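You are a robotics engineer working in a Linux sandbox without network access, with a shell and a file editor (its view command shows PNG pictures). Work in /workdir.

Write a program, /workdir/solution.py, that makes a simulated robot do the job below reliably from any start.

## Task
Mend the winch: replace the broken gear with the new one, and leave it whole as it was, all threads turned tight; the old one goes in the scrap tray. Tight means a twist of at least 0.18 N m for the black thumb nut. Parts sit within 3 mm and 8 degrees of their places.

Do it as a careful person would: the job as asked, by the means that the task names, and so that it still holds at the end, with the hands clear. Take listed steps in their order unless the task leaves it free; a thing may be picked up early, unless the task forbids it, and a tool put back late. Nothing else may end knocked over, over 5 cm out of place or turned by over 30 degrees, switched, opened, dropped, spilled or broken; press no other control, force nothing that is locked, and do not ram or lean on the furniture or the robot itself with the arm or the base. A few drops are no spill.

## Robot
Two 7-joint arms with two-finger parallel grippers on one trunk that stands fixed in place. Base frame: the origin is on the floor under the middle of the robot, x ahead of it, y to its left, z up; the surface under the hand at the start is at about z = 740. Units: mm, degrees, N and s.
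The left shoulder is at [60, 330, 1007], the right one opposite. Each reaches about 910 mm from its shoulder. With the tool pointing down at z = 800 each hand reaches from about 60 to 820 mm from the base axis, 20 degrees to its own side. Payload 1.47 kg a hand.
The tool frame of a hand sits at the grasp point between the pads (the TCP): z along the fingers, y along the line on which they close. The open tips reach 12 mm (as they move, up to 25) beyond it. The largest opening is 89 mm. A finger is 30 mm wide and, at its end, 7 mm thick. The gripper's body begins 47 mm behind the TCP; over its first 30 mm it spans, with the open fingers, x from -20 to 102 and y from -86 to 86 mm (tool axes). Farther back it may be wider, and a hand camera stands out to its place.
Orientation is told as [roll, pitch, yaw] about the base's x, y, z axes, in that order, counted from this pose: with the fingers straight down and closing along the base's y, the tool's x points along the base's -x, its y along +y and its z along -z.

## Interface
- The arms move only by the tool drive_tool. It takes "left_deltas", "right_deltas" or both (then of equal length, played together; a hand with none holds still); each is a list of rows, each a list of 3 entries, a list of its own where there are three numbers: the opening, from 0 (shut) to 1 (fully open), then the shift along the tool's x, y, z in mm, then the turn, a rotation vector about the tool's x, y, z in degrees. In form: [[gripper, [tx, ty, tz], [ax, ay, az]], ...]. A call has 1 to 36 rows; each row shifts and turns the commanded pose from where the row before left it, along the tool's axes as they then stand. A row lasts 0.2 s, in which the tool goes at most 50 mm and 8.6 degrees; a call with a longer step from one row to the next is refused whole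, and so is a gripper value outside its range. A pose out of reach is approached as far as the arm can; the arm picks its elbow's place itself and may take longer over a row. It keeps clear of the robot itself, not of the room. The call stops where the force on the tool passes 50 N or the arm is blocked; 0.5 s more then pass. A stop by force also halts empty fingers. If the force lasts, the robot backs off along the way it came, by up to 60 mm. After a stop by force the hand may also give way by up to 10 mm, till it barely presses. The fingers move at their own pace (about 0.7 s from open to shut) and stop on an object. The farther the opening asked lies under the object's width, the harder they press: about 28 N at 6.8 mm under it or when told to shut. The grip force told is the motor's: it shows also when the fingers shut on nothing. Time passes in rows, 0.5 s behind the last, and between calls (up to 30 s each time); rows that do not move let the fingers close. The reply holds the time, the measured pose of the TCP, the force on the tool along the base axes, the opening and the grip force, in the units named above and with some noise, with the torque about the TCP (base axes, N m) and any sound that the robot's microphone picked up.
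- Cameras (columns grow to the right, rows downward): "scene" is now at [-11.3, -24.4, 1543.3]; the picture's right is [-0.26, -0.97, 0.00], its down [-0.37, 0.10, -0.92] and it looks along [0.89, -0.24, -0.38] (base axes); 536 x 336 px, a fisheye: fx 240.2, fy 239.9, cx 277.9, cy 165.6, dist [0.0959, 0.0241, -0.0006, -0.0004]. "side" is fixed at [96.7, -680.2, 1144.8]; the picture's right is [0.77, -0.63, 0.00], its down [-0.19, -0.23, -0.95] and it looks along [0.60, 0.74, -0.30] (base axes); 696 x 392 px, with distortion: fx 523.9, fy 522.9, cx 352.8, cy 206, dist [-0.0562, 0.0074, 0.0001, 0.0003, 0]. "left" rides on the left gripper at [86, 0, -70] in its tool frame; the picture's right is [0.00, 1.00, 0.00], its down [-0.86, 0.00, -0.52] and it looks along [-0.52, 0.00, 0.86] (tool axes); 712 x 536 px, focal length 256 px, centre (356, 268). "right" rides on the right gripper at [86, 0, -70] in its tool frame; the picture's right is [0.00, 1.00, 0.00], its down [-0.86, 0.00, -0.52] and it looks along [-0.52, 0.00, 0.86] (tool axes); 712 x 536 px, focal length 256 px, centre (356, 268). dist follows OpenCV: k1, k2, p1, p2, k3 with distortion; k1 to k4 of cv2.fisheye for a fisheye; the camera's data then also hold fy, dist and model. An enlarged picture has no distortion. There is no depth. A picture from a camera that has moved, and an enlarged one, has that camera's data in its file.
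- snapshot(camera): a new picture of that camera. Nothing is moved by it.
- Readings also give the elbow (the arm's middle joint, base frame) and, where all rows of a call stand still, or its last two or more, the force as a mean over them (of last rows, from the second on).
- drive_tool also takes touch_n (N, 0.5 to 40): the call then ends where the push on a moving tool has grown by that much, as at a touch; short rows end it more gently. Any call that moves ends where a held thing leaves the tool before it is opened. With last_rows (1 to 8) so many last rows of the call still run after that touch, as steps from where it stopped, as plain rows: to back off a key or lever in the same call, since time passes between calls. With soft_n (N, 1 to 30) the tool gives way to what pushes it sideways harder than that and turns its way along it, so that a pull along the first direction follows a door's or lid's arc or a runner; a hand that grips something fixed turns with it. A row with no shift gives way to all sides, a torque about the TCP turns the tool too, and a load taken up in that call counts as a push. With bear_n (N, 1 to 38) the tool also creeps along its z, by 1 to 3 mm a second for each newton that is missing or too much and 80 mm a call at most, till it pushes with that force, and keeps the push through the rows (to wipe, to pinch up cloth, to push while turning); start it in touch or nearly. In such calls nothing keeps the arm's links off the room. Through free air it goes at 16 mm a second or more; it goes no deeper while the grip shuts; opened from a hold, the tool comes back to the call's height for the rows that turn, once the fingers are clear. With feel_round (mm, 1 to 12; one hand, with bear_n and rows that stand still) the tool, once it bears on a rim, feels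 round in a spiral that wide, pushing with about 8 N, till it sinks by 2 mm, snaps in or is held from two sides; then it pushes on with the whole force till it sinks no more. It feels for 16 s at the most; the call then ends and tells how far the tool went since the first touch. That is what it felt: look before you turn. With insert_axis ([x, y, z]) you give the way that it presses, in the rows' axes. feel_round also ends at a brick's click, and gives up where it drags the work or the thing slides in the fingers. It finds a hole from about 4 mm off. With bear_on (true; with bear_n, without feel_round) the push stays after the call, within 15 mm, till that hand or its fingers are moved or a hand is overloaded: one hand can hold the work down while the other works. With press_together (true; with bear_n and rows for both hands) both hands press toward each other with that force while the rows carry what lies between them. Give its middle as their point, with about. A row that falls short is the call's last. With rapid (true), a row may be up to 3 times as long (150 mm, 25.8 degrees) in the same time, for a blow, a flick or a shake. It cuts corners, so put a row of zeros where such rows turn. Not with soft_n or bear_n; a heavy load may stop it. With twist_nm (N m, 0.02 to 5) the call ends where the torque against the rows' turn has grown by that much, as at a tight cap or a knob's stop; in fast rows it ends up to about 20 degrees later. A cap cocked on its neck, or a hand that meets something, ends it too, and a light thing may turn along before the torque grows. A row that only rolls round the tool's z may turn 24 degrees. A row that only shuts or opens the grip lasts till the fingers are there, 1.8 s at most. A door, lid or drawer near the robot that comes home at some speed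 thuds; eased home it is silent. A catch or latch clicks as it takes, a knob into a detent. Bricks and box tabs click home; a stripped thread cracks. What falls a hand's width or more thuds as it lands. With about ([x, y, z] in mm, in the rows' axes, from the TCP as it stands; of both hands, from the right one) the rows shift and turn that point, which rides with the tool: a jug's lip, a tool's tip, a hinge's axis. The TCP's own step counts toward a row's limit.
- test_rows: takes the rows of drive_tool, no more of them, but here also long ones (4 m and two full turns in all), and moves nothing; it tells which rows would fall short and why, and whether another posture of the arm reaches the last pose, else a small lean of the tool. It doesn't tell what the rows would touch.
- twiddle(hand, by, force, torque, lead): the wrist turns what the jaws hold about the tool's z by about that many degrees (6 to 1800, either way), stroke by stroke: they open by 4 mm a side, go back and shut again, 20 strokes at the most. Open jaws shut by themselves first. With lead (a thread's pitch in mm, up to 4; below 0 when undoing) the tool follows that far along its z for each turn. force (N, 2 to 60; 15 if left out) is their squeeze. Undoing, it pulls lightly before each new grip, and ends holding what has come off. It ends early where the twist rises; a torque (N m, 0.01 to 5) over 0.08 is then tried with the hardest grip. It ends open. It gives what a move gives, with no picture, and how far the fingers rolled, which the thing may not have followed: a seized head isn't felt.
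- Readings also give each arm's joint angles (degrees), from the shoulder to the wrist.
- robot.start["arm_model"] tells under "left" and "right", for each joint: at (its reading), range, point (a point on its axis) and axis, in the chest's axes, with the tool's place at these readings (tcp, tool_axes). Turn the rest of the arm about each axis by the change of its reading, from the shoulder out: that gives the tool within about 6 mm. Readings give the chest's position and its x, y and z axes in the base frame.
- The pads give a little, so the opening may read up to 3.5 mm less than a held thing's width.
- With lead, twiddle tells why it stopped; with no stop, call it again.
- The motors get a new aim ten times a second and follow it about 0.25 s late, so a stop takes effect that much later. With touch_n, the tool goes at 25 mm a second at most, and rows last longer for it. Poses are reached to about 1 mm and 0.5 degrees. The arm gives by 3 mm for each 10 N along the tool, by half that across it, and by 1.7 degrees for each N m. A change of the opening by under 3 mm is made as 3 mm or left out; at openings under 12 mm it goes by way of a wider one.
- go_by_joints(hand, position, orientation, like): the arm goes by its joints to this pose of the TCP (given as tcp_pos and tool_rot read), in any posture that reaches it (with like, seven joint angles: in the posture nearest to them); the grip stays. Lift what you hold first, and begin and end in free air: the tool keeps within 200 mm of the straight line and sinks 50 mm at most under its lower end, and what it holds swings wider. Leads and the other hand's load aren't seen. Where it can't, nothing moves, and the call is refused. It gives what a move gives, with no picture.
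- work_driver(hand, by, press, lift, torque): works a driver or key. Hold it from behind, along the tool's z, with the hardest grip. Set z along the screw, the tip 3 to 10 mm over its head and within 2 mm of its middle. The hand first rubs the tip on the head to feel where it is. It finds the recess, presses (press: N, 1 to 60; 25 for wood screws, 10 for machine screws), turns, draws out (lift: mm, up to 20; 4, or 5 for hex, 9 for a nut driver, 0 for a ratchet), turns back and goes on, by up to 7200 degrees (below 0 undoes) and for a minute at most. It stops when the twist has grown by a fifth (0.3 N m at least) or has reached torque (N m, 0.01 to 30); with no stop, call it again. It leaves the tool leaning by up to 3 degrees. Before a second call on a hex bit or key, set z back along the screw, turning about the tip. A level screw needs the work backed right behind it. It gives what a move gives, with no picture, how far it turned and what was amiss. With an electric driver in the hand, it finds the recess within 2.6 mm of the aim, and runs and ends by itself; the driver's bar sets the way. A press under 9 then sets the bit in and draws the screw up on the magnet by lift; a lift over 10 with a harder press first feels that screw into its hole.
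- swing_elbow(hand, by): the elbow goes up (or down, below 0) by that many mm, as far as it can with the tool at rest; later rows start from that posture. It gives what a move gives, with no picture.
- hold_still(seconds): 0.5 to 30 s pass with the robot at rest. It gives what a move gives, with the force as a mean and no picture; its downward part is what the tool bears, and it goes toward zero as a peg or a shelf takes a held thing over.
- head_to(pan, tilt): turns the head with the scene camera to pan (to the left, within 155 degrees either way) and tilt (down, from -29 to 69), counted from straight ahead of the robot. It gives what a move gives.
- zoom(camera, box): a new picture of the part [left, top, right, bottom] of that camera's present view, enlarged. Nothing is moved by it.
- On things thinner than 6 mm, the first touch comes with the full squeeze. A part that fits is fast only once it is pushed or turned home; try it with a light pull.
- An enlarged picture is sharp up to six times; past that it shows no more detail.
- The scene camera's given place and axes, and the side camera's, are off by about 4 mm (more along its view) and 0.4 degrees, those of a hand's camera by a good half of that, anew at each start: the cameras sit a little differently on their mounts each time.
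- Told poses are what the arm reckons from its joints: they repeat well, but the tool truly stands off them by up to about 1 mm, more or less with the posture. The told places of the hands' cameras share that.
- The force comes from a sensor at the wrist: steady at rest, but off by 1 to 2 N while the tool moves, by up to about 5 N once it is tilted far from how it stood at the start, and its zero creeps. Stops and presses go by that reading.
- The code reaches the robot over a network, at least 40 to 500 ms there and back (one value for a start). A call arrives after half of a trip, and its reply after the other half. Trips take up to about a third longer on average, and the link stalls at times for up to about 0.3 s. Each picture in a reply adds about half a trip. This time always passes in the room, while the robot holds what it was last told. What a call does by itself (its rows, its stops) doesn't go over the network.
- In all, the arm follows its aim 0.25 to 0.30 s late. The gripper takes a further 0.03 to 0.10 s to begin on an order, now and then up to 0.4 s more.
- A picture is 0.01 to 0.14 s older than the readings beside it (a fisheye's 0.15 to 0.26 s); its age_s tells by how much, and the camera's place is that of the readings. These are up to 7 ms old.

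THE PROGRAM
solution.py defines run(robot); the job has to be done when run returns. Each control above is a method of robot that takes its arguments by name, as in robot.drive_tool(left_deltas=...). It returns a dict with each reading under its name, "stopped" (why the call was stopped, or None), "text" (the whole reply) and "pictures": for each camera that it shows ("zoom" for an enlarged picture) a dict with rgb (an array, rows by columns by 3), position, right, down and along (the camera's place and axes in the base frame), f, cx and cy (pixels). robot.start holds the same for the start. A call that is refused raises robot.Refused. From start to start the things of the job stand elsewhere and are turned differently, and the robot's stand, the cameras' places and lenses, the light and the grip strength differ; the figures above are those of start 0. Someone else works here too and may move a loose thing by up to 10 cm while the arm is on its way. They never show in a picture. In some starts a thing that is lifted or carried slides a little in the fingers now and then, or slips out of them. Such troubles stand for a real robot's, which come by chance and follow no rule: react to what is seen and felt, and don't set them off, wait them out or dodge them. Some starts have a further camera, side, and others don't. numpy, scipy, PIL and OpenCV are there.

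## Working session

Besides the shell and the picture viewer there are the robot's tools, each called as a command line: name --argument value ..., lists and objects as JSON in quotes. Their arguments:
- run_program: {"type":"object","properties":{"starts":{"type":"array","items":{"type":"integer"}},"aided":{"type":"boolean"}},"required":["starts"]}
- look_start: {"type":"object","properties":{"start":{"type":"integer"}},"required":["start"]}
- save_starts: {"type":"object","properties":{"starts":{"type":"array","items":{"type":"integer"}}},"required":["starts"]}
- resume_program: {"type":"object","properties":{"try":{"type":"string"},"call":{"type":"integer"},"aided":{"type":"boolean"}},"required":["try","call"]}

Start 0 reads:
time_s: 0.0
left_tcp_pos: [426.0, 179.7, 1080.1]
left_tool_rot: [0.0, 0.0, 0.0]
left_ft_force: [0.0, 0.0, 0.0]
left_ft_torque: [0.0, 0.0, 0.0]
left_grip_width: 88.9
left_grip_force: 0.1
left_joint angles: [38.9, -16.6, -14.0, 114.8, -4.0, 81.3, -154.0]
left_elbow: [40.9, 362.0, 1302.0]
right_tcp_pos: [429.6, -171.9, 1071.2]
right_tool_rot: [0.0, -0.1, 0.0]
right_ft_force: [0.0, 0.0, 0.0]
right_ft_torque: [0.0, 0.0, 0.0]
right_grip_width: 88.9
right_grip_force: 0.0
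right_joint angles: [84.0, -25.5, -48.8, 114.7, -19.1, 83.0, -139.6]
right_elbow: [89.9, -427.9, 1286.0]
chest position: [-0.1, 0.1, 1007.1]
chest axes: [[1.0, 0.0004, 0.0], [-0.0004, 1.0, 0.0], [0.0, 0.0, 1.0]]
head pan, tilt: [-15.1, 22.4]
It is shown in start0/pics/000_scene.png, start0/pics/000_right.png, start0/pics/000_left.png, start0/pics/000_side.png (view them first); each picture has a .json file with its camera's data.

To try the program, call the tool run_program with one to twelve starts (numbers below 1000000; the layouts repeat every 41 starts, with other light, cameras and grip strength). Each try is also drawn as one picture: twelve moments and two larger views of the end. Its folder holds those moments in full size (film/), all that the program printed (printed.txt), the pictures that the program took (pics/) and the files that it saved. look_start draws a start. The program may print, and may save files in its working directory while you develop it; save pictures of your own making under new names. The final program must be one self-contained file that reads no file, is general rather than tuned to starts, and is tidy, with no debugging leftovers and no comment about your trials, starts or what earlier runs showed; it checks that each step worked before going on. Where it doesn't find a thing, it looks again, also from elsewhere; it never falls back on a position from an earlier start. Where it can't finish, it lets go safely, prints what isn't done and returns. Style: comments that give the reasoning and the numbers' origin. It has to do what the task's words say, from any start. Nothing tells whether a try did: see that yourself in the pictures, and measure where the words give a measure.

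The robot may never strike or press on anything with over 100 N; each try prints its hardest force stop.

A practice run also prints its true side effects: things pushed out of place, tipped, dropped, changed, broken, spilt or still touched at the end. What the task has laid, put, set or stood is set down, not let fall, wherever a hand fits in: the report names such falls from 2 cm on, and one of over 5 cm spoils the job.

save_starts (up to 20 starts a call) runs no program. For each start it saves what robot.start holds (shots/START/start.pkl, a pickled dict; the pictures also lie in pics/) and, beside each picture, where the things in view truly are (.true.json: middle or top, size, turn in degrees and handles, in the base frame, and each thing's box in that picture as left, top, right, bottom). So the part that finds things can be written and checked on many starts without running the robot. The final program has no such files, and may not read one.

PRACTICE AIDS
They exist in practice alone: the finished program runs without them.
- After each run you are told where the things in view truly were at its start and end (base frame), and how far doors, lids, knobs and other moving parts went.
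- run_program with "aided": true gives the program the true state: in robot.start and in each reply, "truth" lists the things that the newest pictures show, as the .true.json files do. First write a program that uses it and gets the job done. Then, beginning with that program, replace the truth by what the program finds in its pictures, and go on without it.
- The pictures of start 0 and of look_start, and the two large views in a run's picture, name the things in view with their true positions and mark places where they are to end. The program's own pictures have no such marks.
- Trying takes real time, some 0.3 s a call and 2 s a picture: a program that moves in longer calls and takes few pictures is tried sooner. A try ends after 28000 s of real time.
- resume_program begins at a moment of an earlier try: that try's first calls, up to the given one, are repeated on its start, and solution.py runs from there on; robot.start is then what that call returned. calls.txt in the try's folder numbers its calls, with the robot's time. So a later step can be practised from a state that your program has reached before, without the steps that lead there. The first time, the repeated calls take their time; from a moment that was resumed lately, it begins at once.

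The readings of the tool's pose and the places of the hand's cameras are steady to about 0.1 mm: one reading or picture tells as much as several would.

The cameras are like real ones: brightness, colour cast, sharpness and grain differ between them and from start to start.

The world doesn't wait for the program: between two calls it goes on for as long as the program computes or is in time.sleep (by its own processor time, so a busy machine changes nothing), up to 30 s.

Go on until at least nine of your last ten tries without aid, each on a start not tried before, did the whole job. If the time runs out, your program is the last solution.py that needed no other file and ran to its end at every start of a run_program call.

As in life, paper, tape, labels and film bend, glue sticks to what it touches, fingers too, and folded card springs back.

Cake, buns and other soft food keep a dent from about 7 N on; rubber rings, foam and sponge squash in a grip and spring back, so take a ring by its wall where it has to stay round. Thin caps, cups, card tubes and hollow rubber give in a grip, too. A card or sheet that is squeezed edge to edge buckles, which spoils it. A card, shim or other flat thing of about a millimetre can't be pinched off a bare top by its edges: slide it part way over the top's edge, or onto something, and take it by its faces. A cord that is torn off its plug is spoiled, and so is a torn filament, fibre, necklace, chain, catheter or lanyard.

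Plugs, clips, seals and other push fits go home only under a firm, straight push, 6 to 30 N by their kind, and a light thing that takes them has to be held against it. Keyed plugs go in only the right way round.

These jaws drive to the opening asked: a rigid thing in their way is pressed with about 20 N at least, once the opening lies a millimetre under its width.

```bash
cd /workdir; ls -laR . | head -60; cat start0/pics/*.json; python3 -c "import cv2, scipy, numpy, PIL; print(cv2.__version__, scipy.__version__, numpy.__version__, PIL.__version__)"; nproc; free -g; python3 --version
```

```text
.:
total 16
drwxr-xr-x  4 agent agent 4096 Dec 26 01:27 .
drwxr-xr-x 22 root  root  4096 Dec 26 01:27 ..
drwxr-xr-x  2 agent agent 4096 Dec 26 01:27 pics
drwxr-xr-x  3 agent agent 4096 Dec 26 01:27 start0

./pics:
total 8
drwxr-xr-x 2 agent agent 4096 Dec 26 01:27 .
drwxr-xr-x 4 agent agent 4096 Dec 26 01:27 ..

./start0:
total 12
drwxr-xr-x 3 agent agent 4096 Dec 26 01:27 .
drwxr-xr-x 4 agent agent 4096 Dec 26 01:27 ..
drwxr-xr-x 2 agent agent 4096 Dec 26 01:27 pics

./start0/pics:
total 1544
drwxr-xr-x 2 agent agent   4096 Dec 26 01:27 .
drwxr-xr-x 3 agent agent   4096 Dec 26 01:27 ..
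-rw-r--r-- 1 agent agent    192 Jan  1  1970 000_left.json
-rw-r--r-- 1 agent agent 465196 Jan  1  1970 000_left.png
-rw-r--r-- 1 agent agent    191 Jan  1  1970 000_right.json
-rw-r--r-- 1 agent agent 399268 Jan  1  1970 000_right.png
-rw-r--r-- 1 agent agent    273 Jan  1  1970 000_scene.json
-rw-r--r-- 1 agent agent 272760 Jan  1  1970 000_scene.png
-rw-r--r-- 1 agent agent    274 Jan  1  1970 000_side.json
-rw-r--r-- 1 agent agent 413255 Jan  1  1970 000_side.png
{"position": [340.1, 179.4, 1150.7], "right": [-0.0, 1.0, -0.0011], "down": [0.8563, 0.0005, 0.5164], "along": [0.5165, -0.0009, -0.8563], "f": 256.4, "cx": 356.0, "cy": 268.0, "age_s": 0.024}{"position": [344.2, -171.8, 1141.1], "right": [-0.0001, 1.0, 0.0001], "down": [0.8554, 0.0, 0.5181], "along": [0.5181, 0.0002, -0.8554], "f": 256.4, "cx": 356.0, "cy": 268.0, "age_s": 0.046}{"position": [-11.3, -24.4, 1543.3], "right": [-0.2596, -0.9657, 0.0], "down": [-0.3677, 0.0989, -0.9247], "along": [0.893, -0.2401, -0.3807], "f": 240.2, "cx": 277.9, "cy": 165.6, "fy": 239.9, "dist": [0.0959, 0.0241, -0.0006, -0.0004], "model": "fisheye", "age_s": 0.185}{"position": [96.7, -680.2, 1144.8], "right": [0.7738, -0.6334, 0.0], "down": [-0.1896, -0.2316, -0.9542], "along": [0.6044, 0.7383, -0.2993], "f": 523.9, "cx": 352.8, "cy": 206.0, "fy": 522.9, "dist": [-0.0562, 0.0074, 0.0001, 0.0003, 0], "model": "radial", "age_s": 0.045}4.12.0 1.16.1 2.3.5 12.3.0
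2
               total        used        free      shared  buff/cache   available
Mem:               3           0           3           0           0           3
Swap:              0           0           0
Python 3.13.15
```

View /workdir/start0/pics/000_scene.png

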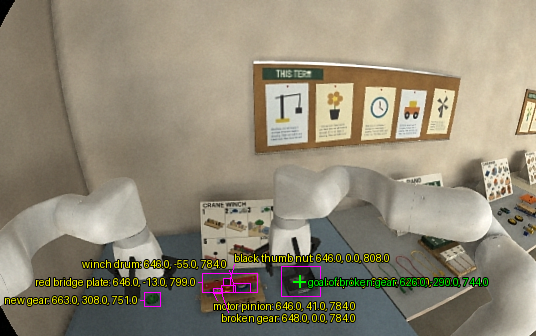

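View /workdir/start0/pics/000_right.png

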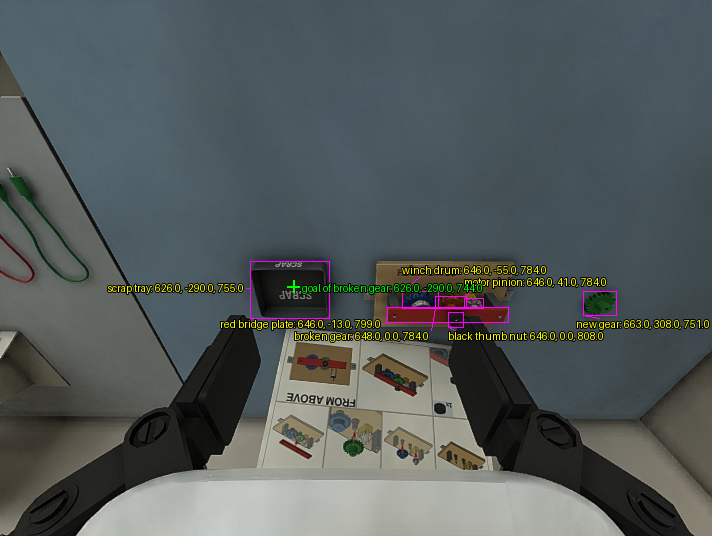

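View /workdir/start0/pics/000_left.png

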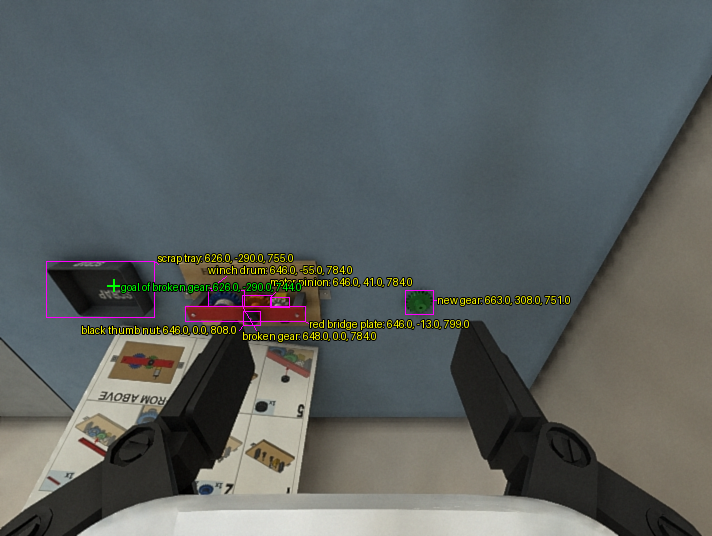

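View /workdir/start0/pics/000_side.png

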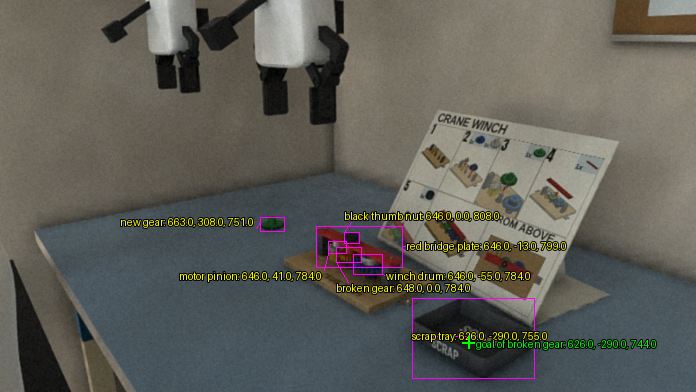

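save_starts --starts '[0,1,2,3,4,5,6,7,8,9,10,11,12,13,14,15,16,17,18,19]'

```text
shots/0: start.pkl, pics/000_scene.true.json, pics/000_right.true.json, pics/000_left.true.json, pics/000_side.true.json
shots/1: start.pkl, pics/000_scene.true.json, pics/000_right.true.json, pics/000_left.true.json, pics/000_side.true.json
shots/2: start.pkl, pics/000_scene.true.json, pics/000_right.true.json, pics/000_left.true.json, pics/000_side.true.json
shots/3: start.pkl, pics/000_scene.true.json, pics/000_right.true.json, pics/000_left.true.json, pics/000_side.true.json
shots/4: start.pkl, pics/000_scene.true.json, pics/000_right.true.json, pics/000_left.true.json, pics/000_side.true.json
shots/5: start.pkl, pics/000_scene.true.json, pics/000_right.true.json, pics/000_left.true.json, pics/000_side.true.json
shots/6: start.pkl, pics/000_scene.true.json, pics/000_right.true.json, pics/000_left.true.json, pics/000_side.true.json
shots/7: start.pkl, pics/000_scene.true.json, pics/000_right.true.json, pics/000_left.true.json, pics/000_side.true.json
shots/8: start.pkl, pics/000_scene.true.json, pics/000_right.true.json, pics/000_left.true.json, pics/000_side.true.json
shots/9: start.pkl, pics/000_scene.true.json, pics/000_right.true.json, pics/000_left.true.json, pics/000_side.true.json
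shots/10: start.pkl, pics/000_scene.true.json, pics/000_right.true.json, pics/000_left.true.json, pics/000_side.true.json
shots/11: start.pkl, pics/000_scene.true.json, pics/000_right.true.json, pics/000_left.true.json, pics/000_side.true.json
shots/12: start.pkl, pics/000_scene.true.json, pics/000_right.true.json, pics/000_left.true.json, pics/000_side.true.json
shots/13: start.pkl, pics/000_scene.true.json, pics/000_right.true.json, pics/000_left.true.json, pics/000_side.true.json
shots/14: start.pkl, pics/000_scene.true.json, pics/000_right.true.json, pics/000_left.true.json, pics/000_side.true.json
shots/15: start.pkl, pics/000_scene.true.json, pics/000_right.true.json, pics/000_left.true.json, pics/000_side.true.json
shots/16: start.pkl, pics/000_scene.true.json, pics/000_right.true.json, pics/000_left.true.json, pics/000_side.true.json
shots/17: start.pkl, pics/000_scene.true.json, pics/000_right.true.json, pics/000_left.true.json, pics/000_side.true.json
shots/18: start.pkl, pics/000_scene.true.json, pics/000_right.true.json, pics/000_left.true.json, pics/000_side.true.json
shots/19: start.pkl, pics/000_scene.true.json, pics/000_right.true.json, pics/000_left.true.json, pics/000_side.true.json
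```

```bash
cd /workdir; ls shots/0 shots/0/pics; cat shots/0/pics/000_right.true.json; echo; python3 -c "
import pickle
d=pickle.load(open('shots/0/start.pkl','rb'))
for k,v in d.items():
    if k=='pictures':
        for c,p in v.items(): print(c,{a:(b.shape if hasattr(b,'shape') and a=='rgb' else b) for a,b in p.items()})
    else: print(k,repr(v))
"
```

```text
shots/0:
pics
start.pkl

shots/0/pics:
000_left.json
000_left.png
000_left.true.json
000_right.json
000_right.png
000_right.true.json
000_scene.json
000_scene.png
000_scene.true.json
000_side.json
000_side.png
000_side.true.json
{"time_s": 0.0, "things": [{"name": "motor pinion", "centre": [646.0, 41.0, 784.0], "size": [34.0, 34.0, 22.0], "yaw": -90.0, "tilt": 0, "foot_top_z": [773.0, 795.0], "box": [464, 298, 483, 308]}, {"name": "winch drum", "centre": [646.0, -55.0, 784.0], "size": [65.0, 65.0, 22.0], "yaw": -90.0, "tilt": 0, "foot_top_z": [773.0, 795.0], "box": [402, 291, 438, 308]}, {"name": "new gear", "centre": [663.0, 308.0, 751.0], "size": [55.0, 55.0, 22.0], "yaw": 4.0, "tilt": 0, "foot_top_z": [740.0, 762.0], "box": [583, 291, 616, 315]}, {"name": "red bridge plate", "centre": [646.0, -13.0, 799.0], "size": [206.0, 28.0, 6.0], "yaw": -90.0, "tilt": 0, "foot_top_z": [796.0, 802.0], "box": [387, 307, 508, 322]}, {"name": "black thumb nut", "centre": [646.0, 0.0, 808.0], "size": [26.0, 26.0, 13.0], "yaw": -90.0, "tilt": 0, "foot_top_z": [802.0, 815.0], "box": [448, 312, 463, 327]}, {"name": "broken gear", "centre": [648.0, 0.0, 784.0], "size": [55.0, 50.0, 22.0], "yaw": -90.0, "tilt": 0, "foot_top_z": [773.0, 795.0], "box": [435, 296, 466, 308]}, {"name": "scrap", "top": [626.0, -290.0, 744.0], "size": [124.0, 104.0], "yaw": -90.0}, {"name": "scrap tray", "centre": [626.0, -290.0, 755.0], "size": [130.0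, 110.0, 30.0], "yaw": -90.0, "tilt": 0, "foot_top_z": [740.0, 770.0], "box": [250, 261, 329, 318]}]}
stopped None
text 'time_s: 0.0\nleft_tcp_pos: [426.0, 179.7, 1080.1]\nleft_tool_rot: [0.0, 0.0, 0.0]\nleft_ft_force: [0.0, 0.0, 0.0]\nleft_ft_torque: [0.0, 0.0, 0.0]\nleft_grip_width: 88.9\nleft_grip_force: 0.1\nleft_joint angles: [38.9, -16.6, -14.0, 114.8, -4.0, 81.3, -154.0]\nleft_elbow: [40.9, 362.0, 1302.0]\nright_tcp_pos: [429.6, -171.9, 1071.2]\nright_tool_rot: [0.0, -0.1, 0.0]\nright_ft_force: [0.0, 0.0, 0.0]\nright_ft_torque: [0.0, 0.0, 0.0]\nright_grip_width: 88.9\nright_grip_force: 0.0\nright_joint angles: [84.0, -25.5, -48.8, 114.7, -19.1, 83.0, -139.6]\nright_elbow: [89.9, -427.9, 1286.0]\nchest position: [-0.1, 0.1, 1007.1]\nchest axes: [[1.0, 0.0004, 0.0], [-0.0004, 1.0, 0.0], [0.0, 0.0, 1.0]]\nhead pan, tilt: [-15.1, 22.4]'
time_s 0.0
left_tcp_pos [426.0, 179.7, 1080.1]
left_tool_rot [0.0, 0.0, 0.0]
left_ft_force [0.0, 0.0, 0.0]
left_ft_torque [0.0, 0.0, 0.0]
left_grip_width 88.9
left_grip_force 0.1
left_joint angles [38.9, -16.6, -14.0, 114.8, -4.0, 81.3, -154.0]
left_elbow [40.9, 362.0, 1302.0]
right_tcp_pos [429.6, -171.9, 1071.2]
right_tool_rot [0.0, -0.1, 0.0]
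right_ft_force [0.0, 0.0, 0.0]
right_ft_torque [0.0, 0.0, 0.0]
right_grip_width 88.9
right_grip_force 0.0
right_joint angles [84.0, -25.5, -48.8, 114.7, -19.1, 83.0, -139.6]
right_elbow [89.9, -427.9, 1286.0]
chest position [-0.1, 0.1, 1007.1]
chest axes [[1.0, 0.0004, 0.0], [-0.0004, 1.0, 0.0], [0.0, 0.0, 1.0]]
head pan, tilt [-15.1, 22.4]
scene {'position': array([ -11.3,  -24.4, 1543.3]), 'right': array([-0.2596, -0.9657,  0.    ]), 'down': array([-0.3677,  0.0989, -0.9247]), 'along': array([ 0.893 , -0.2401, -0.3807]), 'f': 240.2, 'cx': 277.9, 'cy': 165.6, 'fy': 239.9, 'dist': array([ 0.0959,  0.0241, -0.0006, -0.0004]), 'model': 'fisheye', 'age_s': 0.185, 'rgb': (336, 536, 3)}
right {'position': array([ 344.2, -171.8, 1141.1]), 'right': array([-1.e-04,  1.e+00,  1.e-04]), 'down': array([0.8554, 0.    , 0.5181]), 'along': array([ 5.181e-01,  2.000e-04, -8.554e-01]), 'f': 256.4, 'cx': 356.0, 'cy': 268.0, 'age_s': 0.046, 'rgb': (536, 712, 3)}
left {'position': array([ 340.1,  179.4, 1150.7]), 'right': array([-0.    ,  1.    , -0.0011]), 'down': array([8.563e-01, 5.000e-04, 5.164e-01]), 'along': array([ 0.5165, -0.0009, -0.8563]), 'f': 256.4, 'cx': 356.0, 'cy': 268.0, 'age_s': 0.024, 'rgb': (536, 712, 3)}
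side {'position': array([  96.7, -680.2, 1144.8]), 'right': array([ 0.7738, -0.6334,  0.    ]), 'down': array([-0.1896, -0.2316, -0.9542]), 'along': array([ 0.6044,  0.7383, -0.2993]), 'f': 523.9, 'cx': 352.8, 'cy': 206.0, 'fy': 522.9, 'dist': array([-0.0562,  0.0074,  0.0001,  0.0003,  0.    ]), 'model': 'radial', 'age_s': 0.045, 'rgb': (392, 696, 3)}
arm_model {'left': {'at': [38.87, -16.6, -13.99, 114.84, -3.96, 81.32, -153.95], 'range': [[-175.0, 175.0], [-116.0, 118.0], [-175.0, 175.0], [-3.0, 181.0], [-175.0, 175.0], [-95.0, 178.0], [-175.0, 175.0]], 'point': [[60.0, 330.0, 0.0], [60.0, 330.0, 0.0], [-5.2, 382.5, 280.8], [40.8, 361.8, 295.3], [357.9, 212.9, 320.1], [357.9, 212.9, 320.1], [426.1, 179.5, 223.1]], 'axis': [[0.0, 0.0, -1.0], [0.6275, 0.7786, 0.0], [0.2225, -0.1793, -0.9583], [0.4285, 0.9009, -0.0691], [-0.8882, 0.434, 0.151], [0.4389, 0.8985, -0.0008], [0.0004, 0.0007, 1.0]], 'slides': [False, False, False, False, False, False, False], 'tcp': [426.0, 179.4, 73.3], 'tool_axes': [[-1.0, -0.0002, 0.0004], [-0.0002, 1.0, -0.0007], [-0.0004, -0.0007, -1.0]]}, 'right': {'at': [83.96, -25.46, -48.84, 114.73, -19.08, 82.99, -139.58], 'range': [[-175.0, 175.0], [-116.0, 118.0], [-175.0, 175.0], [-3.0, 181.0], [-175.0, 175.0], [-95.0, 178.0], [-175.0, 175.0]], 'point': [[60.0, -330.0, 0.0], [60.0, -330.0, 0.0], [46.8, -455.2, 264.5], [89.3, -428.4, 279.4], [371.3, -221.4, 310.8], [371.3, -221.4, 310.8], [429.3, -172.1, 213.9]], 'axis': [[0.0, 0.0, 1.0], [-0.9945, 0.1051, 0.0], [-0.0452, -0.4275, 0.9029], [-0.583, 0.7452, 0.3236], [0.7557, 0.6437, -0.1208], [-0.6485, 0.7612, -0.0008], [0.0016, 0.0002, -1.0]], 'slides': [False, False, False, False, False, False, False], 'tcp': [429.5, -172.1, 64.1], 'tool_axes': [[-1.0, -0.0002, -0.0016], [-0.0002, 1.0, 0.0002], [0.0016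, 0.0002, -1.0]]}}
```

save_starts --starts '[20,21,22,23,24,25,26,27,28,29]'

```text
shots/20: start.pkl, pics/000_scene.true.json, pics/000_right.true.json, pics/000_left.true.json, pics/000_side.true.json
shots/21: start.pkl, pics/000_scene.true.json, pics/000_right.true.json, pics/000_left.true.json, pics/000_side.true.json
shots/22: start.pkl, pics/000_scene.true.json, pics/000_right.true.json, pics/000_left.true.json, pics/000_side.true.json
shots/23: start.pkl, pics/000_scene.true.json, pics/000_right.true.json, pics/000_left.true.json, pics/000_side.true.json
shots/24: start.pkl, pics/000_scene.true.json, pics/000_right.true.json, pics/000_left.true.json, pics/000_side.true.json
shots/25: start.pkl, pics/000_scene.true.json, pics/000_right.true.json, pics/000_left.true.json, pics/000_side.true.json
shots/26: start.pkl, pics/000_scene.true.json, pics/000_right.true.json, pics/000_left.true.json, pics/000_side.true.json
shots/27: start.pkl, pics/000_scene.true.json, pics/000_right.true.json, pics/000_left.true.json, pics/000_side.true.json
shots/28: start.pkl, pics/000_scene.true.json, pics/000_right.true.json, pics/000_left.true.json, pics/000_side.true.json
shots/29: start.pkl, pics/000_scene.true.json, pics/000_right.true.json, pics/000_left.true.json, pics/000_side.true.json
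```

```bash
cd /workdir; mkdir -p dev; cat > dev/summ.py <<'E'
import pickle, json, glob, os, sys
for s in sorted(int(os.path.basename(p)) for p in glob.glob('shots/*')):
    d=pickle.load(open(f'shots/{s}/start.pkl','rb'))
    th={}
    for f in glob.glob(f'shots/{s}/pics/*.true.json'):
        for t in json.load(open(f))['things']: th[t['name']]=t
    print('==',s,list(d['pictures']),d['left_tcp_pos'],d['left_tool_rot'],d['right_tcp_pos'],d['right_tool_rot'],d['chest position'],d['head pan, tilt'])
    for n,t in sorted(th.items()):
        print('    ',n,t.get('centre',t.get('top')),t['size'],t['yaw'],t.get('foot_top_z'))
E
python3 dev/summ.py | head -190
```

```text
== 0 ['scene', 'right', 'left', 'side'] [426.0, 179.7, 1080.1] [0.0, 0.0, 0.0] [429.6, -171.9, 1071.2] [0.0, -0.1, 0.0] [-0.1, 0.1, 1007.1] [-15.1, 22.4]
     black thumb nut [646.0, 0.0, 808.0] [26.0, 26.0, 13.0] -90.0 [802.0, 815.0]
     broken gear [648.0, 0.0, 784.0] [55.0, 50.0, 22.0] -90.0 [773.0, 795.0]
     motor pinion [646.0, 41.0, 784.0] [34.0, 34.0, 22.0] -90.0 [773.0, 795.0]
     new gear [663.0, 308.0, 751.0] [55.0, 55.0, 22.0] 4.0 [740.0, 762.0]
     red bridge plate [646.0, -13.0, 799.0] [206.0, 28.0, 6.0] -90.0 [796.0, 802.0]
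     scrap [626.0, -290.0, 744.0] [124.0, 104.0] -90.0 None
     scrap tray [626.0, -290.0, 755.0] [130.0, 110.0, 30.0] -90.0 [740.0, 770.0]
     winch drum [646.0, -55.0, 784.0] [65.0, 65.0, 22.0] -90.0 [773.0, 795.0]
== 1 ['scene', 'right', 'left', 'side'] [435.9, 157.2, 1063.6] [-0.1, -0.1, 0.1] [427.9, -176.4, 1054.2] [0.0, -0.1, 0.0] [-0.1, 0.0, 1007.1] [-5.4, 47.3]
     black thumb nut [596.0, 0.0, 808.0] [26.0, 26.0, 13.0] -90.0 [802.0, 815.0]
     broken gear [598.0, 0.0, 784.0] [55.0, 50.0, 22.0] -90.0 [773.0, 795.0]
     motor pinion [596.0, 41.0, 784.0] [34.0, 34.0, 22.0] -90.0 [773.0, 795.0]
     new gear [689.0, 180.0, 751.0] [55.0, 55.0, 22.0] -29.0 [740.0, 762.0]
     red bridge plate [596.0, -13.0, 799.0] [206.0, 28.0, 6.0] -90.0 [796.0, 802.0]
     scrap [576.0, -290.0, 744.0] [124.0, 104.0] -90.0 None
     scrap tray [576.0, -290.0, 755.0] [130.0, 110.0, 30.0] -90.0 [740.0, 770.0]
     winch drum [596.0, -55.0, 784.0] [65.0, 65.0, 22.0] -90.0 [773.0, 795.0]
== 2 ['scene', 'right', 'left', 'side'] [415.4, 204.7, 1091.5] [0.0, -0.1, 0.0] [383.9, -76.4, 1059.1] [0.0, -0.1, 0.0] [0.1, 0.1, 1006.8] [-8.9, 48.4]
     black thumb nut [596.0, 100.0, 808.0] [26.0, 26.0, 13.0] -90.0 [802.0, 815.0]
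     broken gear [598.0, 100.0, 784.0] [55.0, 50.0, 22.0] -90.0 [773.0, 795.0]
     motor pinion [596.0, 140.0, 784.0] [34.0, 34.0, 22.0] -90.0 [773.0, 795.0]
     new gear [482.0, 117.0, 751.0] [55.0, 55.0, 22.0] -44.0 [740.0, 762.0]
     red bridge plate [596.0, 87.0, 799.0] [206.0, 28.0, 6.0] -90.0 [796.0, 802.0]
     scrap [576.0, -190.0, 744.0] [124.0, 104.0] -90.0 None
     scrap tray [576.0, -190.0, 755.0] [130.0, 110.0, 30.0] -90.0 [740.0, 770.0]
     winch drum [596.0, 45.0, 784.0] [65.0, 65.0, 22.0] -90.0 [773.0, 795.0]
== 3 ['scene', 'right', 'left', 'side'] [380.8, 90.1, 1106.1] [0.0, 0.0, 0.0] [404.9, -223.5, 1055.8] [0.0, 0.0, 0.0] [-0.1, 0.0, 1006.9] [-21.4, 60.0]
     black thumb nut [596.0, -50.0, 808.0] [26.0, 26.0, 13.0] -90.0 [802.0, 815.0]
     broken gear [598.0, -50.0, 784.0] [55.0, 50.0, 22.0] -90.0 [773.0, 795.0]
     motor pinion [596.0, -9.0, 784.0] [34.0, 34.0, 22.0] -90.0 [773.0, 795.0]
     new gear [448.0, -25.0, 751.0] [55.0, 55.0, 22.0] -134.0 [740.0, 762.0]
     red bridge plate [596.0, -63.0, 799.0] [206.0, 28.0, 6.0] -90.0 [796.0, 802.0]
     scrap [576.0, -340.0, 744.0] [124.0, 104.0] -90.0 None
     scrap tray [576.0, -340.0, 755.0] [130.0, 110.0, 30.0] -90.0 [740.0, 770.0]
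     winch drum [596.0, -105.0, 784.0] [65.0, 65.0, 22.0] -90.0 [773.0, 795.0]
== 4 ['scene', 'right', 'left', 'side'] [367.1, 135.9, 1092.6] [0.0, 0.0, 0.0] [448.3, -215.8, 1076.4] [0.0, 0.0, 0.0] [0.0, 0.1, 1007.1] [25.5, 55.3]
     black thumb nut [646.0, 0.0, 808.0] [26.0, 26.0, 13.0] -90.0 [802.0, 815.0]
     broken gear [648.0, 0.0, 784.0] [55.0, 50.0, 22.0] -90.0 [773.0, 795.0]
     motor pinion [646.0, 41.0, 784.0] [34.0, 34.0, 22.0] -90.0 [773.0, 795.0]
     new gear [626.0, 308.0, 751.0] [55.0, 55.0, 22.0] -71.0 [740.0, 762.0]
     red bridge plate [646.0, -13.0, 799.0] [206.0, 28.0, 6.0] -90.0 [796.0, 802.0]
     scrap [626.0, -290.0, 744.0] [124.0, 104.0] -90.0 None
     scrap tray [626.0, -290.0, 755.0] [130.0, 110.0, 30.0] -90.0 [740.0, 770.0]
     winch drum [646.0, -55.0, 784.0] [65.0, 65.0, 22.0] -90.0 [773.0, 795.0]
== 5 ['scene', 'right', 'left', 'side'] [429.1, 173.7, 1010.6] [0.0, 0.0, 0.0] [433.5, -161.8, 1043.7] [0.0, 0.0, 0.0] [0.0, 0.0, 1007.1] [-8.7, 50.5]
     black thumb nut [696.0, 50.0, 808.0] [26.0, 26.0, 13.0] -90.0 [802.0, 815.0]
     broken gear [698.0, 50.0, 784.0] [55.0, 50.0, 22.0] -90.0 [773.0, 795.0]
     motor pinion [696.0, 91.0, 784.0] [34.0, 34.0, 22.0] -90.0 [773.0, 795.0]
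     new gear [652.0, 246.0, 751.0] [55.0, 55.0, 22.0] -11.0 [740.0, 762.0]
     red bridge plate [696.0, 37.0, 799.0] [206.0, 28.0, 6.0] -90.0 [796.0, 802.0]
     scrap [676.0, -240.0, 744.0] [124.0, 104.0] -90.0 None
     scrap tray [676.0, -240.0, 755.0] [130.0, 110.0, 30.0] -90.0 [740.0, 770.0]
     winch drum [696.0, -5.0, 784.0] [65.0, 65.0, 22.0] -90.0 [773.0, 795.0]
== 6 ['scene', 'right', 'left', 'side'] [368.0, 134.9, 1104.6] [0.0, -0.1, 0.1] [415.1, -204.7, 1068.8] [0.0, 0.0, 0.0] [0.0, -0.2, 1007.1] [0.3, 49.7]
     black thumb nut [646.0, 0.0, 808.0] [26.0, 26.0, 13.0] -90.0 [802.0, 815.0]
     broken gear [648.0, 0.0, 784.0] [55.0, 50.0, 22.0] -90.0 [773.0, 795.0]
     motor pinion [646.0, 41.0, 784.0] [34.0, 34.0, 22.0] -90.0 [773.0, 795.0]
     new gear [475.0, 156.0, 751.0] [55.0, 55.0, 22.0] -152.0 [740.0, 762.0]
     red bridge plate [646.0, -13.0, 799.0] [206.0, 28.0, 6.0] -90.0 [796.0, 802.0]
     scrap [626.0, -290.0, 744.0] [124.0, 104.0] -90.0 None
     scrap tray [626.0, -290.0, 755.0] [130.0, 110.0, 30.0] -90.0 [740.0, 770.0]
     winch drum [646.0, -55.0, 784.0] [65.0, 65.0, 22.0] -90.0 [773.0, 795.0]
== 7 ['scene', 'right', 'left', 'side'] [451.8, 98.5, 1034.0] [0.0, 0.0, 0.0] [387.6, -253.0, 1061.0] [0.0, -0.1, 0.0] [-0.1, 0.0, 1007.0] [12.2, 50.7]
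     black thumb nut [646.0, -50.0, 808.0] [26.0, 26.0, 13.0] -90.0 [802.0, 815.0]
     broken gear [648.0, -50.0, 784.0] [55.0, 50.0, 22.0] -90.0 [773.0, 795.0]
     motor pinion [646.0, -9.0, 784.0] [34.0, 34.0, 22.0] -90.0 [773.0, 795.0]
     new gear [494.0, 227.0, 751.0] [55.0, 55.0, 22.0] 100.0 [740.0, 762.0]
     red bridge plate [646.0, -63.0, 799.0] [206.0, 28.0, 6.0] -90.0 [796.0, 802.0]
     scrap [626.0, -340.0, 744.0] [124.0, 104.0] -90.0 None
     scrap tray [626.0, -340.0, 755.0] [130.0, 110.0, 30.0] -90.0 [740.0, 770.0]
     winch drum [646.0, -105.0, 784.0] [65.0, 65.0, 22.0] -90.0 [773.0, 795.0]
== 8 ['scene', 'right', 'left', 'side'] [404.5, 225.3, 1049.1] [0.1, -0.1, -0.2] [434.3, -159.0, 1027.5] [0.0, 0.0, 0.1] [0.2, 0.1, 1006.9] [10.9, 60.2]
     black thumb nut [596.0, 50.0, 808.0] [26.0, 26.0, 13.0] -90.0 [802.0, 815.0]
     broken gear [598.0, 50.0, 784.0] [55.0, 50.0, 22.0] -90.0 [773.0, 795.0]
     motor pinion [596.0, 91.0, 784.0] [34.0, 34.0, 22.0] -90.0 [773.0, 795.0]
     new gear [400.0, 338.0, 751.0] [55.0, 55.0, 22.0] -65.0 [740.0, 762.0]
     red bridge plate [596.0, 37.0, 799.0] [206.0, 28.0, 6.0] -90.0 [796.0, 802.0]
     scrap [576.0, -240.0, 744.0] [124.0, 104.0] -90.0 None
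     scrap tray [576.0, -240.0, 755.0] [130.0, 110.0, 30.0] -90.0 [740.0, 770.0]
     winch drum [596.0, -5.0, 784.0] [65.0, 65.0, 22.0] -90.0 [773.0, 795.0]
== 9 ['scene', 'right', 'left', 'side'] [375.6, 109.7, 1065.0] [0.0, 0.0, 0.0] [381.2, -262.6, 1116.2] [0.0, -0.1, -0.1] [-0.0, -0.0, 1007.2] [-1.3, 57.1]
     black thumb nut [646.0, -100.0, 808.0] [26.0, 26.0, 13.0] -90.0 [802.0, 815.0]
     broken gear [648.0, -100.0, 784.0] [55.0, 50.0, 22.0] -90.0 [773.0, 795.0]
     motor pinion [646.0, -59.0, 784.0] [34.0, 34.0, 22.0] -90.0 [773.0, 795.0]
     new gear [487.0, 22.0, 751.0] [55.0, 55.0, 22.0] 21.0 [740.0, 762.0]
     red bridge plate [646.0, -113.0, 799.0] [206.0, 28.0, 6.0] -90.0 [796.0, 802.0]
     scrap [626.0, -390.0, 744.0] [124.0, 104.0] -90.0 None
     winch drum [646.0, -155.0, 784.0] [65.0, 65.0, 22.0] -90.0 [773.0, 795.0]
== 10 ['scene', 'right', 'left', 'side'] [368.3, 132.7, 1077.6] [0.0, 0.0, 0.0] [421.6, -191.2, 1070.5] [0.0, -0.1, 0.0] [-0.2, 0.0, 1007.1] [-21.3, 50.7]
     black thumb nut [646.0, 0.0, 808.0] [26.0, 26.0, 13.0] -90.0 [802.0, 815.0]
     broken gear [648.0, 0.0, 784.0] [55.0, 50.0, 22.0] -90.0 [773.0, 795.0]
     motor pinion [646.0, 41.0, 784.0] [34.0, 34.0, 22.0] -90.0 [773.0, 795.0]
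     new gear [701.0, 189.0, 751.0] [55.0, 55.0, 22.0] 100.0 [740.0, 762.0]
     red bridge plate [646.0, -13.0, 799.0] [206.0, 28.0, 6.0] -90.0 [796.0, 802.0]
     scrap [626.0, -290.0, 744.0] [124.0, 104.0] -90.0 None
     scrap tray [626.0, -290.0, 755.0] [130.0, 110.0, 30.0] -90.0 [740.0, 770.0]
     winch drum [646.0, -55.0, 784.0] [65.0, 65.0, 22.0] -90.0 [773.0, 795.0]
== 11 ['scene', 'right', 'left', 'side'] [408.0, 217.1, 1056.6] [-0.2, 0.1, 0.1] [445.0, -126.4, 1042.3] [0.1, 0.0, -0.1] [0.1, 0.1, 1007.1] [-23.1, 40.6]
     black thumb nut [696.0, 50.0, 808.0] [26.0, 26.0, 13.0] -90.0 [802.0, 815.0]
     broken gear [698.0, 50.0, 784.0] [55.0, 50.0, 22.0] -90.0 [773.0, 795.0]
     motor pinion [696.0, 90.0, 784.0] [34.0, 34.0, 22.0] -90.0 [773.0, 795.0]
     new gear [483.0, 157.0, 751.0] [55.0, 55.0, 22.0] 158.0 [740.0, 762.0]
     red bridge plate [696.0, 37.0, 799.0] [206.0, 28.0, 6.0] -90.0 [796.0, 802.0]
     scrap [676.0, -240.0, 744.0] [124.0, 104.0] -90.0 None
     scrap tray [676.0, -240.0, 755.0] [130.0, 110.0, 30.0] -90.0 [740.0, 770.0]
     winch drum [696.0, -5.0, 784.0] [65.0, 65.0, 22.0] -90.0 [773.0, 795.0]
== 12 ['scene', 'right', 'left', 'side'] [442.3, 135.1, 1064.3] [0.0, 0.0, 0.0] [467.0, -224.6, 1005.8] [0.2, 0.1, -0.2] [-0.3, -0.0, 1007.0] [-4.6, 47.9]
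     black thumb nut [646.0, -50.0, 808.0] [26.0, 26.0, 13.0] -90.0 [802.0, 815.0]
     broken gear [648.0, -50.0, 784.0] [55.0, 50.0, 22.0] -90.0 [773.0, 795.0]
     motor pinion [646.0, -9.0, 784.0] [34.0, 34.0, 22.0] -90.0 [773.0, 795.0]
     new gear [602.0, 259.0, 751.0] [55.0, 55.0, 22.0] 87.0 [740.0, 762.0]
     red bridge plate [646.0, -63.0, 799.0] [206.0, 28.0, 6.0] -90.0 [796.0, 802.0]
     scrap [626.0, -340.0, 744.0] [124.0, 104.0] -90.0 None
     scrap tray [626.0, -340.0, 755.0] [130.0, 110.0, 30.0] -90.0 [740.0, 770.0]
     winch drum [646.0, -105.0, 784.0] [65.0, 65.0, 22.0] -90.0 [773.0, 795.0]
== 13 ['scene', 'right', 'left', 'side'] [461.1, 204.6, 1046.8] [0.0, 0.0, -0.1] [366.9, -136.7, 1095.4] [0.0, -0.1, 0.2] [-0.1, -0.1, 1007.1] [25.4, 39.2]
     black thumb nut [696.0, 100.0, 808.0] [26.0, 26.0, 13.0] -90.0 [802.0, 815.0]
     broken gear [698.0, 100.0, 784.0] [55.0, 50.0, 22.0] -90.0 [773.0, 795.0]
     motor pinion [696.0, 141.0, 784.0] [34.0, 34.0, 22.0] -90.0 [773.0, 795.0]
     new gear [522.0, 200.0, 751.0] [55.0, 55.0, 22.0] -59.0 [740.0, 762.0]
     red bridge plate [696.0, 87.0, 799.0] [206.0, 28.0, 6.0] -90.0 [796.0, 802.0]
     scrap [676.0, -190.0, 744.0] [124.0, 104.0] -90.0 None
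     winch drum [696.0, 45.0, 784.0] [65.0, 65.0, 22.0] -90.0 [773.0, 795.0]
== 14 ['scene', 'right', 'left', 'side'] [366.7, 136.2, 1086.7] [0.0, 0.1, -0.1] [412.4, -210.2, 1049.4] [0.0, -0.1, 0.0] [-0.2, -0.0, 1007.2] [0.5, 51.6]
     black thumb nut [646.0, -50.0, 808.0] [26.0, 26.0, 13.0] -90.0 [802.0, 815.0]
     broken gear [648.0, -50.0, 784.0] [55.0, 50.0, 22.0] -90.0 [773.0, 795.0]
     motor pinion [646.0, -9.0, 784.0] [34.0, 34.0, 22.0] -90.0 [773.0, 795.0]
     new gear [453.0, 22.0, 751.0] [55.0, 55.0, 22.0] 142.0 [740.0, 762.0]
     red bridge plate [646.0, -63.0, 799.0] [206.0, 28.0, 6.0] -90.0 [796.0, 802.0]
     scrap [626.0, -340.0, 744.0] [124.0, 104.0] -90.0 None
     scrap tray [626.0, -340.0, 755.0] [130.0, 110.0, 30.0] -90.0 [740.0, 770.0]
     winch drum [646.0, -105.0, 784.0] [65.0, 65.0, 22.0] -90.0 [773.0, 795.0]
== 15 ['scene', 'right', 'left', 'side'] [426.7, 179.5, 1065.2] [0.0, 0.0, 0.0] [367.3, -135.5, 1096.7] [0.0, 0.0, 0.0] [0.2, 0.1, 1006.9] [-15.6, 46.0]
     black thumb nut [596.0, 50.0, 808.0] [26.0, 26.0, 13.0] -90.0 [802.0, 815.0]
     broken gear [598.0, 50.0, 784.0] [55.0, 50.0, 22.0] -90.0 [773.0, 795.0]
     motor pinion [596.0, 91.0, 784.0] [34.0, 34.0, 22.0] -90.0 [773.0, 795.0]
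     new gear [584.0, 296.0, 751.0] [55.0, 55.0, 22.0] -104.0 [740.0, 762.0]
     red bridge plate [596.0, 37.0, 799.0] [206.0, 28.0, 6.0] -90.0 [796.0, 802.0]
     scrap [576.0, -240.0, 744.0] [124.0, 104.0] -90.0 None
     scrap tray [576.0, -240.0, 755.0] [130.0, 110.0, 30.0] -90.0 [740.0, 770.0]
     winch drum [596.0, -5.0, 784.0] [65.0, 65.0, 22.0] -90.0 [773.0, 795.0]
== 16 ['scene', 'right', 'left', 'side'] [360.6, 151.1, 1095.9] [0.0, 0.0, -0.2] [345.2, -185.0, 1113.7] [0.0, 0.0, 0.0] [-0.0, 0.1, 1006.9] [3.0, 59.5]
     black thumb nut [646.0, -50.0, 808.0] [26.0, 26.0, 13.0] -90.0 [802.0, 815.0]
     broken gear [648.0, -50.0, 784.0] [55.0, 50.0, 22.0] -90.0 [773.0, 795.0]
     motor pinion [646.0, -10.0, 784.0] [34.0, 34.0, 22.0] -90.0 [773.0, 795.0]
     new gear [681.0, 202.0, 751.0] [55.0, 55.0, 22.0] 2.0 [740.0, 762.0]
     red bridge plate [646.0, -63.0, 799.0] [206.0, 28.0, 6.0] -90.0 [796.0, 802.0]
     scrap [626.0, -340.0, 744.0] [124.0, 104.0] -90.0 None
     winch drum [646.0, -105.0, 784.0] [65.0, 65.0, 22.0] -90.0 [773.0, 795.0]
== 17 ['scene', 'right', 'left', 'side'] [499.7, 92.5, 1050.7] [0.0, -0.1, 0.1] [421.5, -263.4, 1044.4] [0.0, 0.0, 0.1] [0.1, 0.0, 1006.9] [2.4, 53.4]
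     black thumb nut [596.0, -50.0, 808.0] [26.0, 26.0, 13.0] -90.0 [802.0, 815.0]
     broken gear [598.0, -50.0, 784.0] [55.0, 50.0, 22.0] -90.0 [773.0, 795.0]
     motor pinion [596.0, -9.0, 784.0] [34.0, 34.0, 22.0] -90.0 [773.0, 795.0]
     new gear [400.0, 54.0, 751.0] [55.0, 55.0, 22.0] 16.0 [740.0, 762.0]
     red bridge plate [596.0, -63.0, 799.0] [206.0, 28.0, 6.0] -90.0 [796.0, 802.0]
     scrap [576.0, -340.0, 744.0] [124.0, 104.0] -90.0 None
     scrap tray [576.0, -340.0, 755.0] [130.0, 110.0, 30.0] -90.0 [740.0, 770.0]
     winch drum [596.0, -105.0, 784.0] [65.0, 65.0, 22.0] -90.0 [773.0, 795.0]
     winch leaflet [846.0, 62.0, 873.0] [420.0, 193.0, 265.0] -82.0 [740.0, 1005.0]
== 18 ['scene', 'right', 'left', 'side'] [380.4, 93.2, 1060.0] [0.0, 0.0, 0.0] [426.5, -179.9, 1048.5] [0.0, -0.1, 0.1] [-0.0, -0.1, 1007.0] [-22.9, 63.3]
     black thumb nut [696.0, -50.0, 808.0] [26.0, 26.0, 13.0] -90.0 [802.0, 815.0]
     broken gear [698.0, -50.0, 784.0] [55.0, 50.0, 22.0] -90.0 [773.0, 795.0]
     motor pinion [696.0, -9.0, 784.0] [34.0, 34.0, 22.0] -90.0 [773.0, 795.0]
     new gear [565.0, 262.0, 751.0] [55.0, 55.0, 22.0] -119.0 [740.0, 762.0]
     red bridge plate [696.0, -63.0, 799.0] [206.0, 28.0, 6.0] -90.0 [796.0, 802.0]
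     scrap [676.0, -340.0, 744.0] [124.0, 104.0] -90.0 None
     scrap tray [676.0, -340.0, 755.0] [130.0, 110.0, 30.0] -90.0 [740.0, 770.0]
     winch drum [696.0, -105.0, 784.0] [65.0, 65.0, 22.0] -90.0 [773.0, 795.0]
== 19 ['scene', 'right', 'left', 'side'] [432.5, 165.1, 1029.8] [0.0, 0.0, 0.1] [430.6, -170.0, 1055.0] [0.0, -0.1, 0.0] [0.0, -0.1, 1007.0] [2.4, 60.6]
     black thumb nut [596.0, 0.0, 808.0] [26.0, 26.0, 13.0] -90.0 [802.0, 815.0]
     broken gear [598.0, 0.0, 784.0] [55.0, 50.0, 22.0] -90.0 [773.0, 795.0]
     motor pinion [596.0, 41.0, 784.0] [34.0, 34.0, 22.0] -90.0 [773.0, 795.0]
     new gear [351.0, 264.0, 751.0] [55.0, 55.0, 22.0] -82.0 [740.0, 762.0]
     red bridge plate [596.0, -13.0, 799.0] [206.0, 28.0, 6.0] -90.0 [796.0, 802.0]
     scrap [576.0, -290.0, 744.0] [124.0, 104.0] -90.0 None
     scrap tray [576.0, -290.0, 755.0] [130.0, 110.0, 30.0] -90.0 [740.0, 770.0]
     winch drum [596.0, -55.0, 784.0] [65.0, 65.0, 22.0] -90.0 [773.0, 795.0]
== 20 ['scene', 'right', 'left', 'side'] [435.1, 157.5, 1051.8] [0.0, 0.0, 0.0] [388.5, -252.8, 1116.2] [0.0, -0.1, -0.1] [-0.1, -0.0, 1006.8] [17.3, 56.0]
     black thumb nut [596.0, -50.0, 808.0] [26.0, 26.0, 13.0] -90.0 [802.0, 815.0]
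     broken gear [598.0, -50.0, 784.0] [55.0, 50.0, 22.0] -90.0 [773.0, 795.0]
     motor pinion [596.0, -9.0, 784.0] [34.0, 34.0, 22.0] -90.0 [773.0, 795.0]
     new gear [616.0, 182.0, 751.0] [55.0, 55.0, 22.0] 143.0 [740.0, 762.0]
     red bridge plate [596.0, -63.0, 799.0] [206.0, 28.0, 6.0] -90.0 [796.0, 802.0]
     scrap [576.0, -340.0, 744.0] [124.0, 104.0] -90.0 None
     scrap tray [576.0, -340.0, 755.0] [130.0, 110.0, 30.0] -90.0 [740.0, 770.0]
     winch drum [596.0, -105.0, 784.0] [65.0, 65.0, 22.0] -90.0 [773.0, 795.0]
== 21 ['scene', 'right', 'left', 'side'] [368.6, 131.5, 1105.8] [-0.1, -0.1, -0.1] [433.4, -321.5, 1023.5] [0.0, 0.0, 0.0] [0.0, 0.1, 1007.2] [13.2, 46.7]
     black thumb nut [596.0, -50.0, 808.0] [26.0, 26.0, 13.0] -90.0 [802.0, 815.0]
     broken gear [598.0, -50.0, 784.0] [55.0, 50.0, 22.0] -90.0 [773.0, 795.0]
```

```bash
cd /workdir; cat > dev/summ.py <<'E'
import pickle, json, glob, os, sys
for s in sorted(int(os.path.basename(p)) for p in glob.glob('shots/*')):
    d=pickle.load(open(f'shots/{s}/start.pkl','rb'))
    th={}
    for f in glob.glob(f'shots/{s}/pics/*.true.json'):
        for t in json.load(open(f))['things']: th[t['name']]=t
    g=lambda n:(th[n].get('centre',th[n].get('top')),th[n]['yaw']) if n in th else None
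    print(s,g('black thumb nut'),g('new gear'),g('scrap')[0],set(th)-{'black thumb nut','new gear','scrap','scrap tray','broken gear','motor pinion','red bridge plate','winch drum'})
E
python3 dev/summ.py | tail -10
cat > dev/mont.py <<'E'
import sys, cv2, numpy as np
def mont(files,cols,w,out):
    ims=[]
    for f in files:
        im=cv2.imread(f); im=cv2.resize(im,(w,int(im.shape[0]*w/im.shape[1])),interpolation=cv2.INTER_AREA)
        cv2.putText(im,f[-28:],(3,12),0,0.4,(0,255,255),1); ims.append(im)
    h=max(i.shape[0] for i in ims)
    ims=[np.pad(i,((0,h-i.shape[0]),(0,0),(0,0))) for i in ims]
    while len(ims)%cols: ims.append(np.zeros_like(ims[0]))
    cv2.imwrite(out,np.vstack([np.hstack(ims[i:i+cols]) for i in range(0,len(ims),cols)]))
if __name__=='__main__': mont(sys.argv[4:],int(sys.argv[2]),int(sys.argv[3]),sys.argv[1])
E
python3 dev/mont.py dev/m.png 4 480 shots/{1,2,3,4,5,6,7,8,9,10,11,13}/pics/000_left.png
```

```text
20 ([596.0, -50.0, 808.0], -90.0) ([616.0, 182.0, 751.0], 143.0) [576.0, -340.0, 744.0] set()
21 ([596.0, -50.0, 808.0], -90.0) ([434.0, -13.0, 751.0], -172.0) [576.0, -340.0, 744.0] set()
22 ([696.0, -50.0, 808.0], -90.0) ([566.0, 85.0, 751.0], 77.0) [676.0, -340.0, 744.0] set()
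23 ([696.0, -50.0, 808.0], -90.0) ([661.0, 192.0, 751.0], -160.0) [676.0, -340.0, 744.0] set()
24 ([596.0, 0.0, 808.0], -90.0) ([565.0, 256.0, 751.0], -165.0) [576.0, -290.0, 744.0] set()
25 ([646.0, 0.0, 808.0], -90.0) ([506.0, 135.0, 751.0], -120.0) [626.0, -290.0, 744.0] set()
26 ([646.0, 0.0, 808.0], -90.0) ([783.0, 188.0, 751.0], 42.0) [626.0, -290.0, 744.0] set()
27 ([696.0, 50.0, 808.0], -90.0) ([617.0, 275.0, 751.0], 65.0) [676.0, -240.0, 744.0] set()
28 ([596.0, -50.0, 808.0], -90.0) ([464.0, -8.0, 751.0], 116.0) [576.0, -340.0, 744.0] set()
29 ([646.0, 0.0, 808.0], -90.0) ([538.0, 189.0, 751.0], -96.0) [626.0, -290.0, 744.0] set()
```

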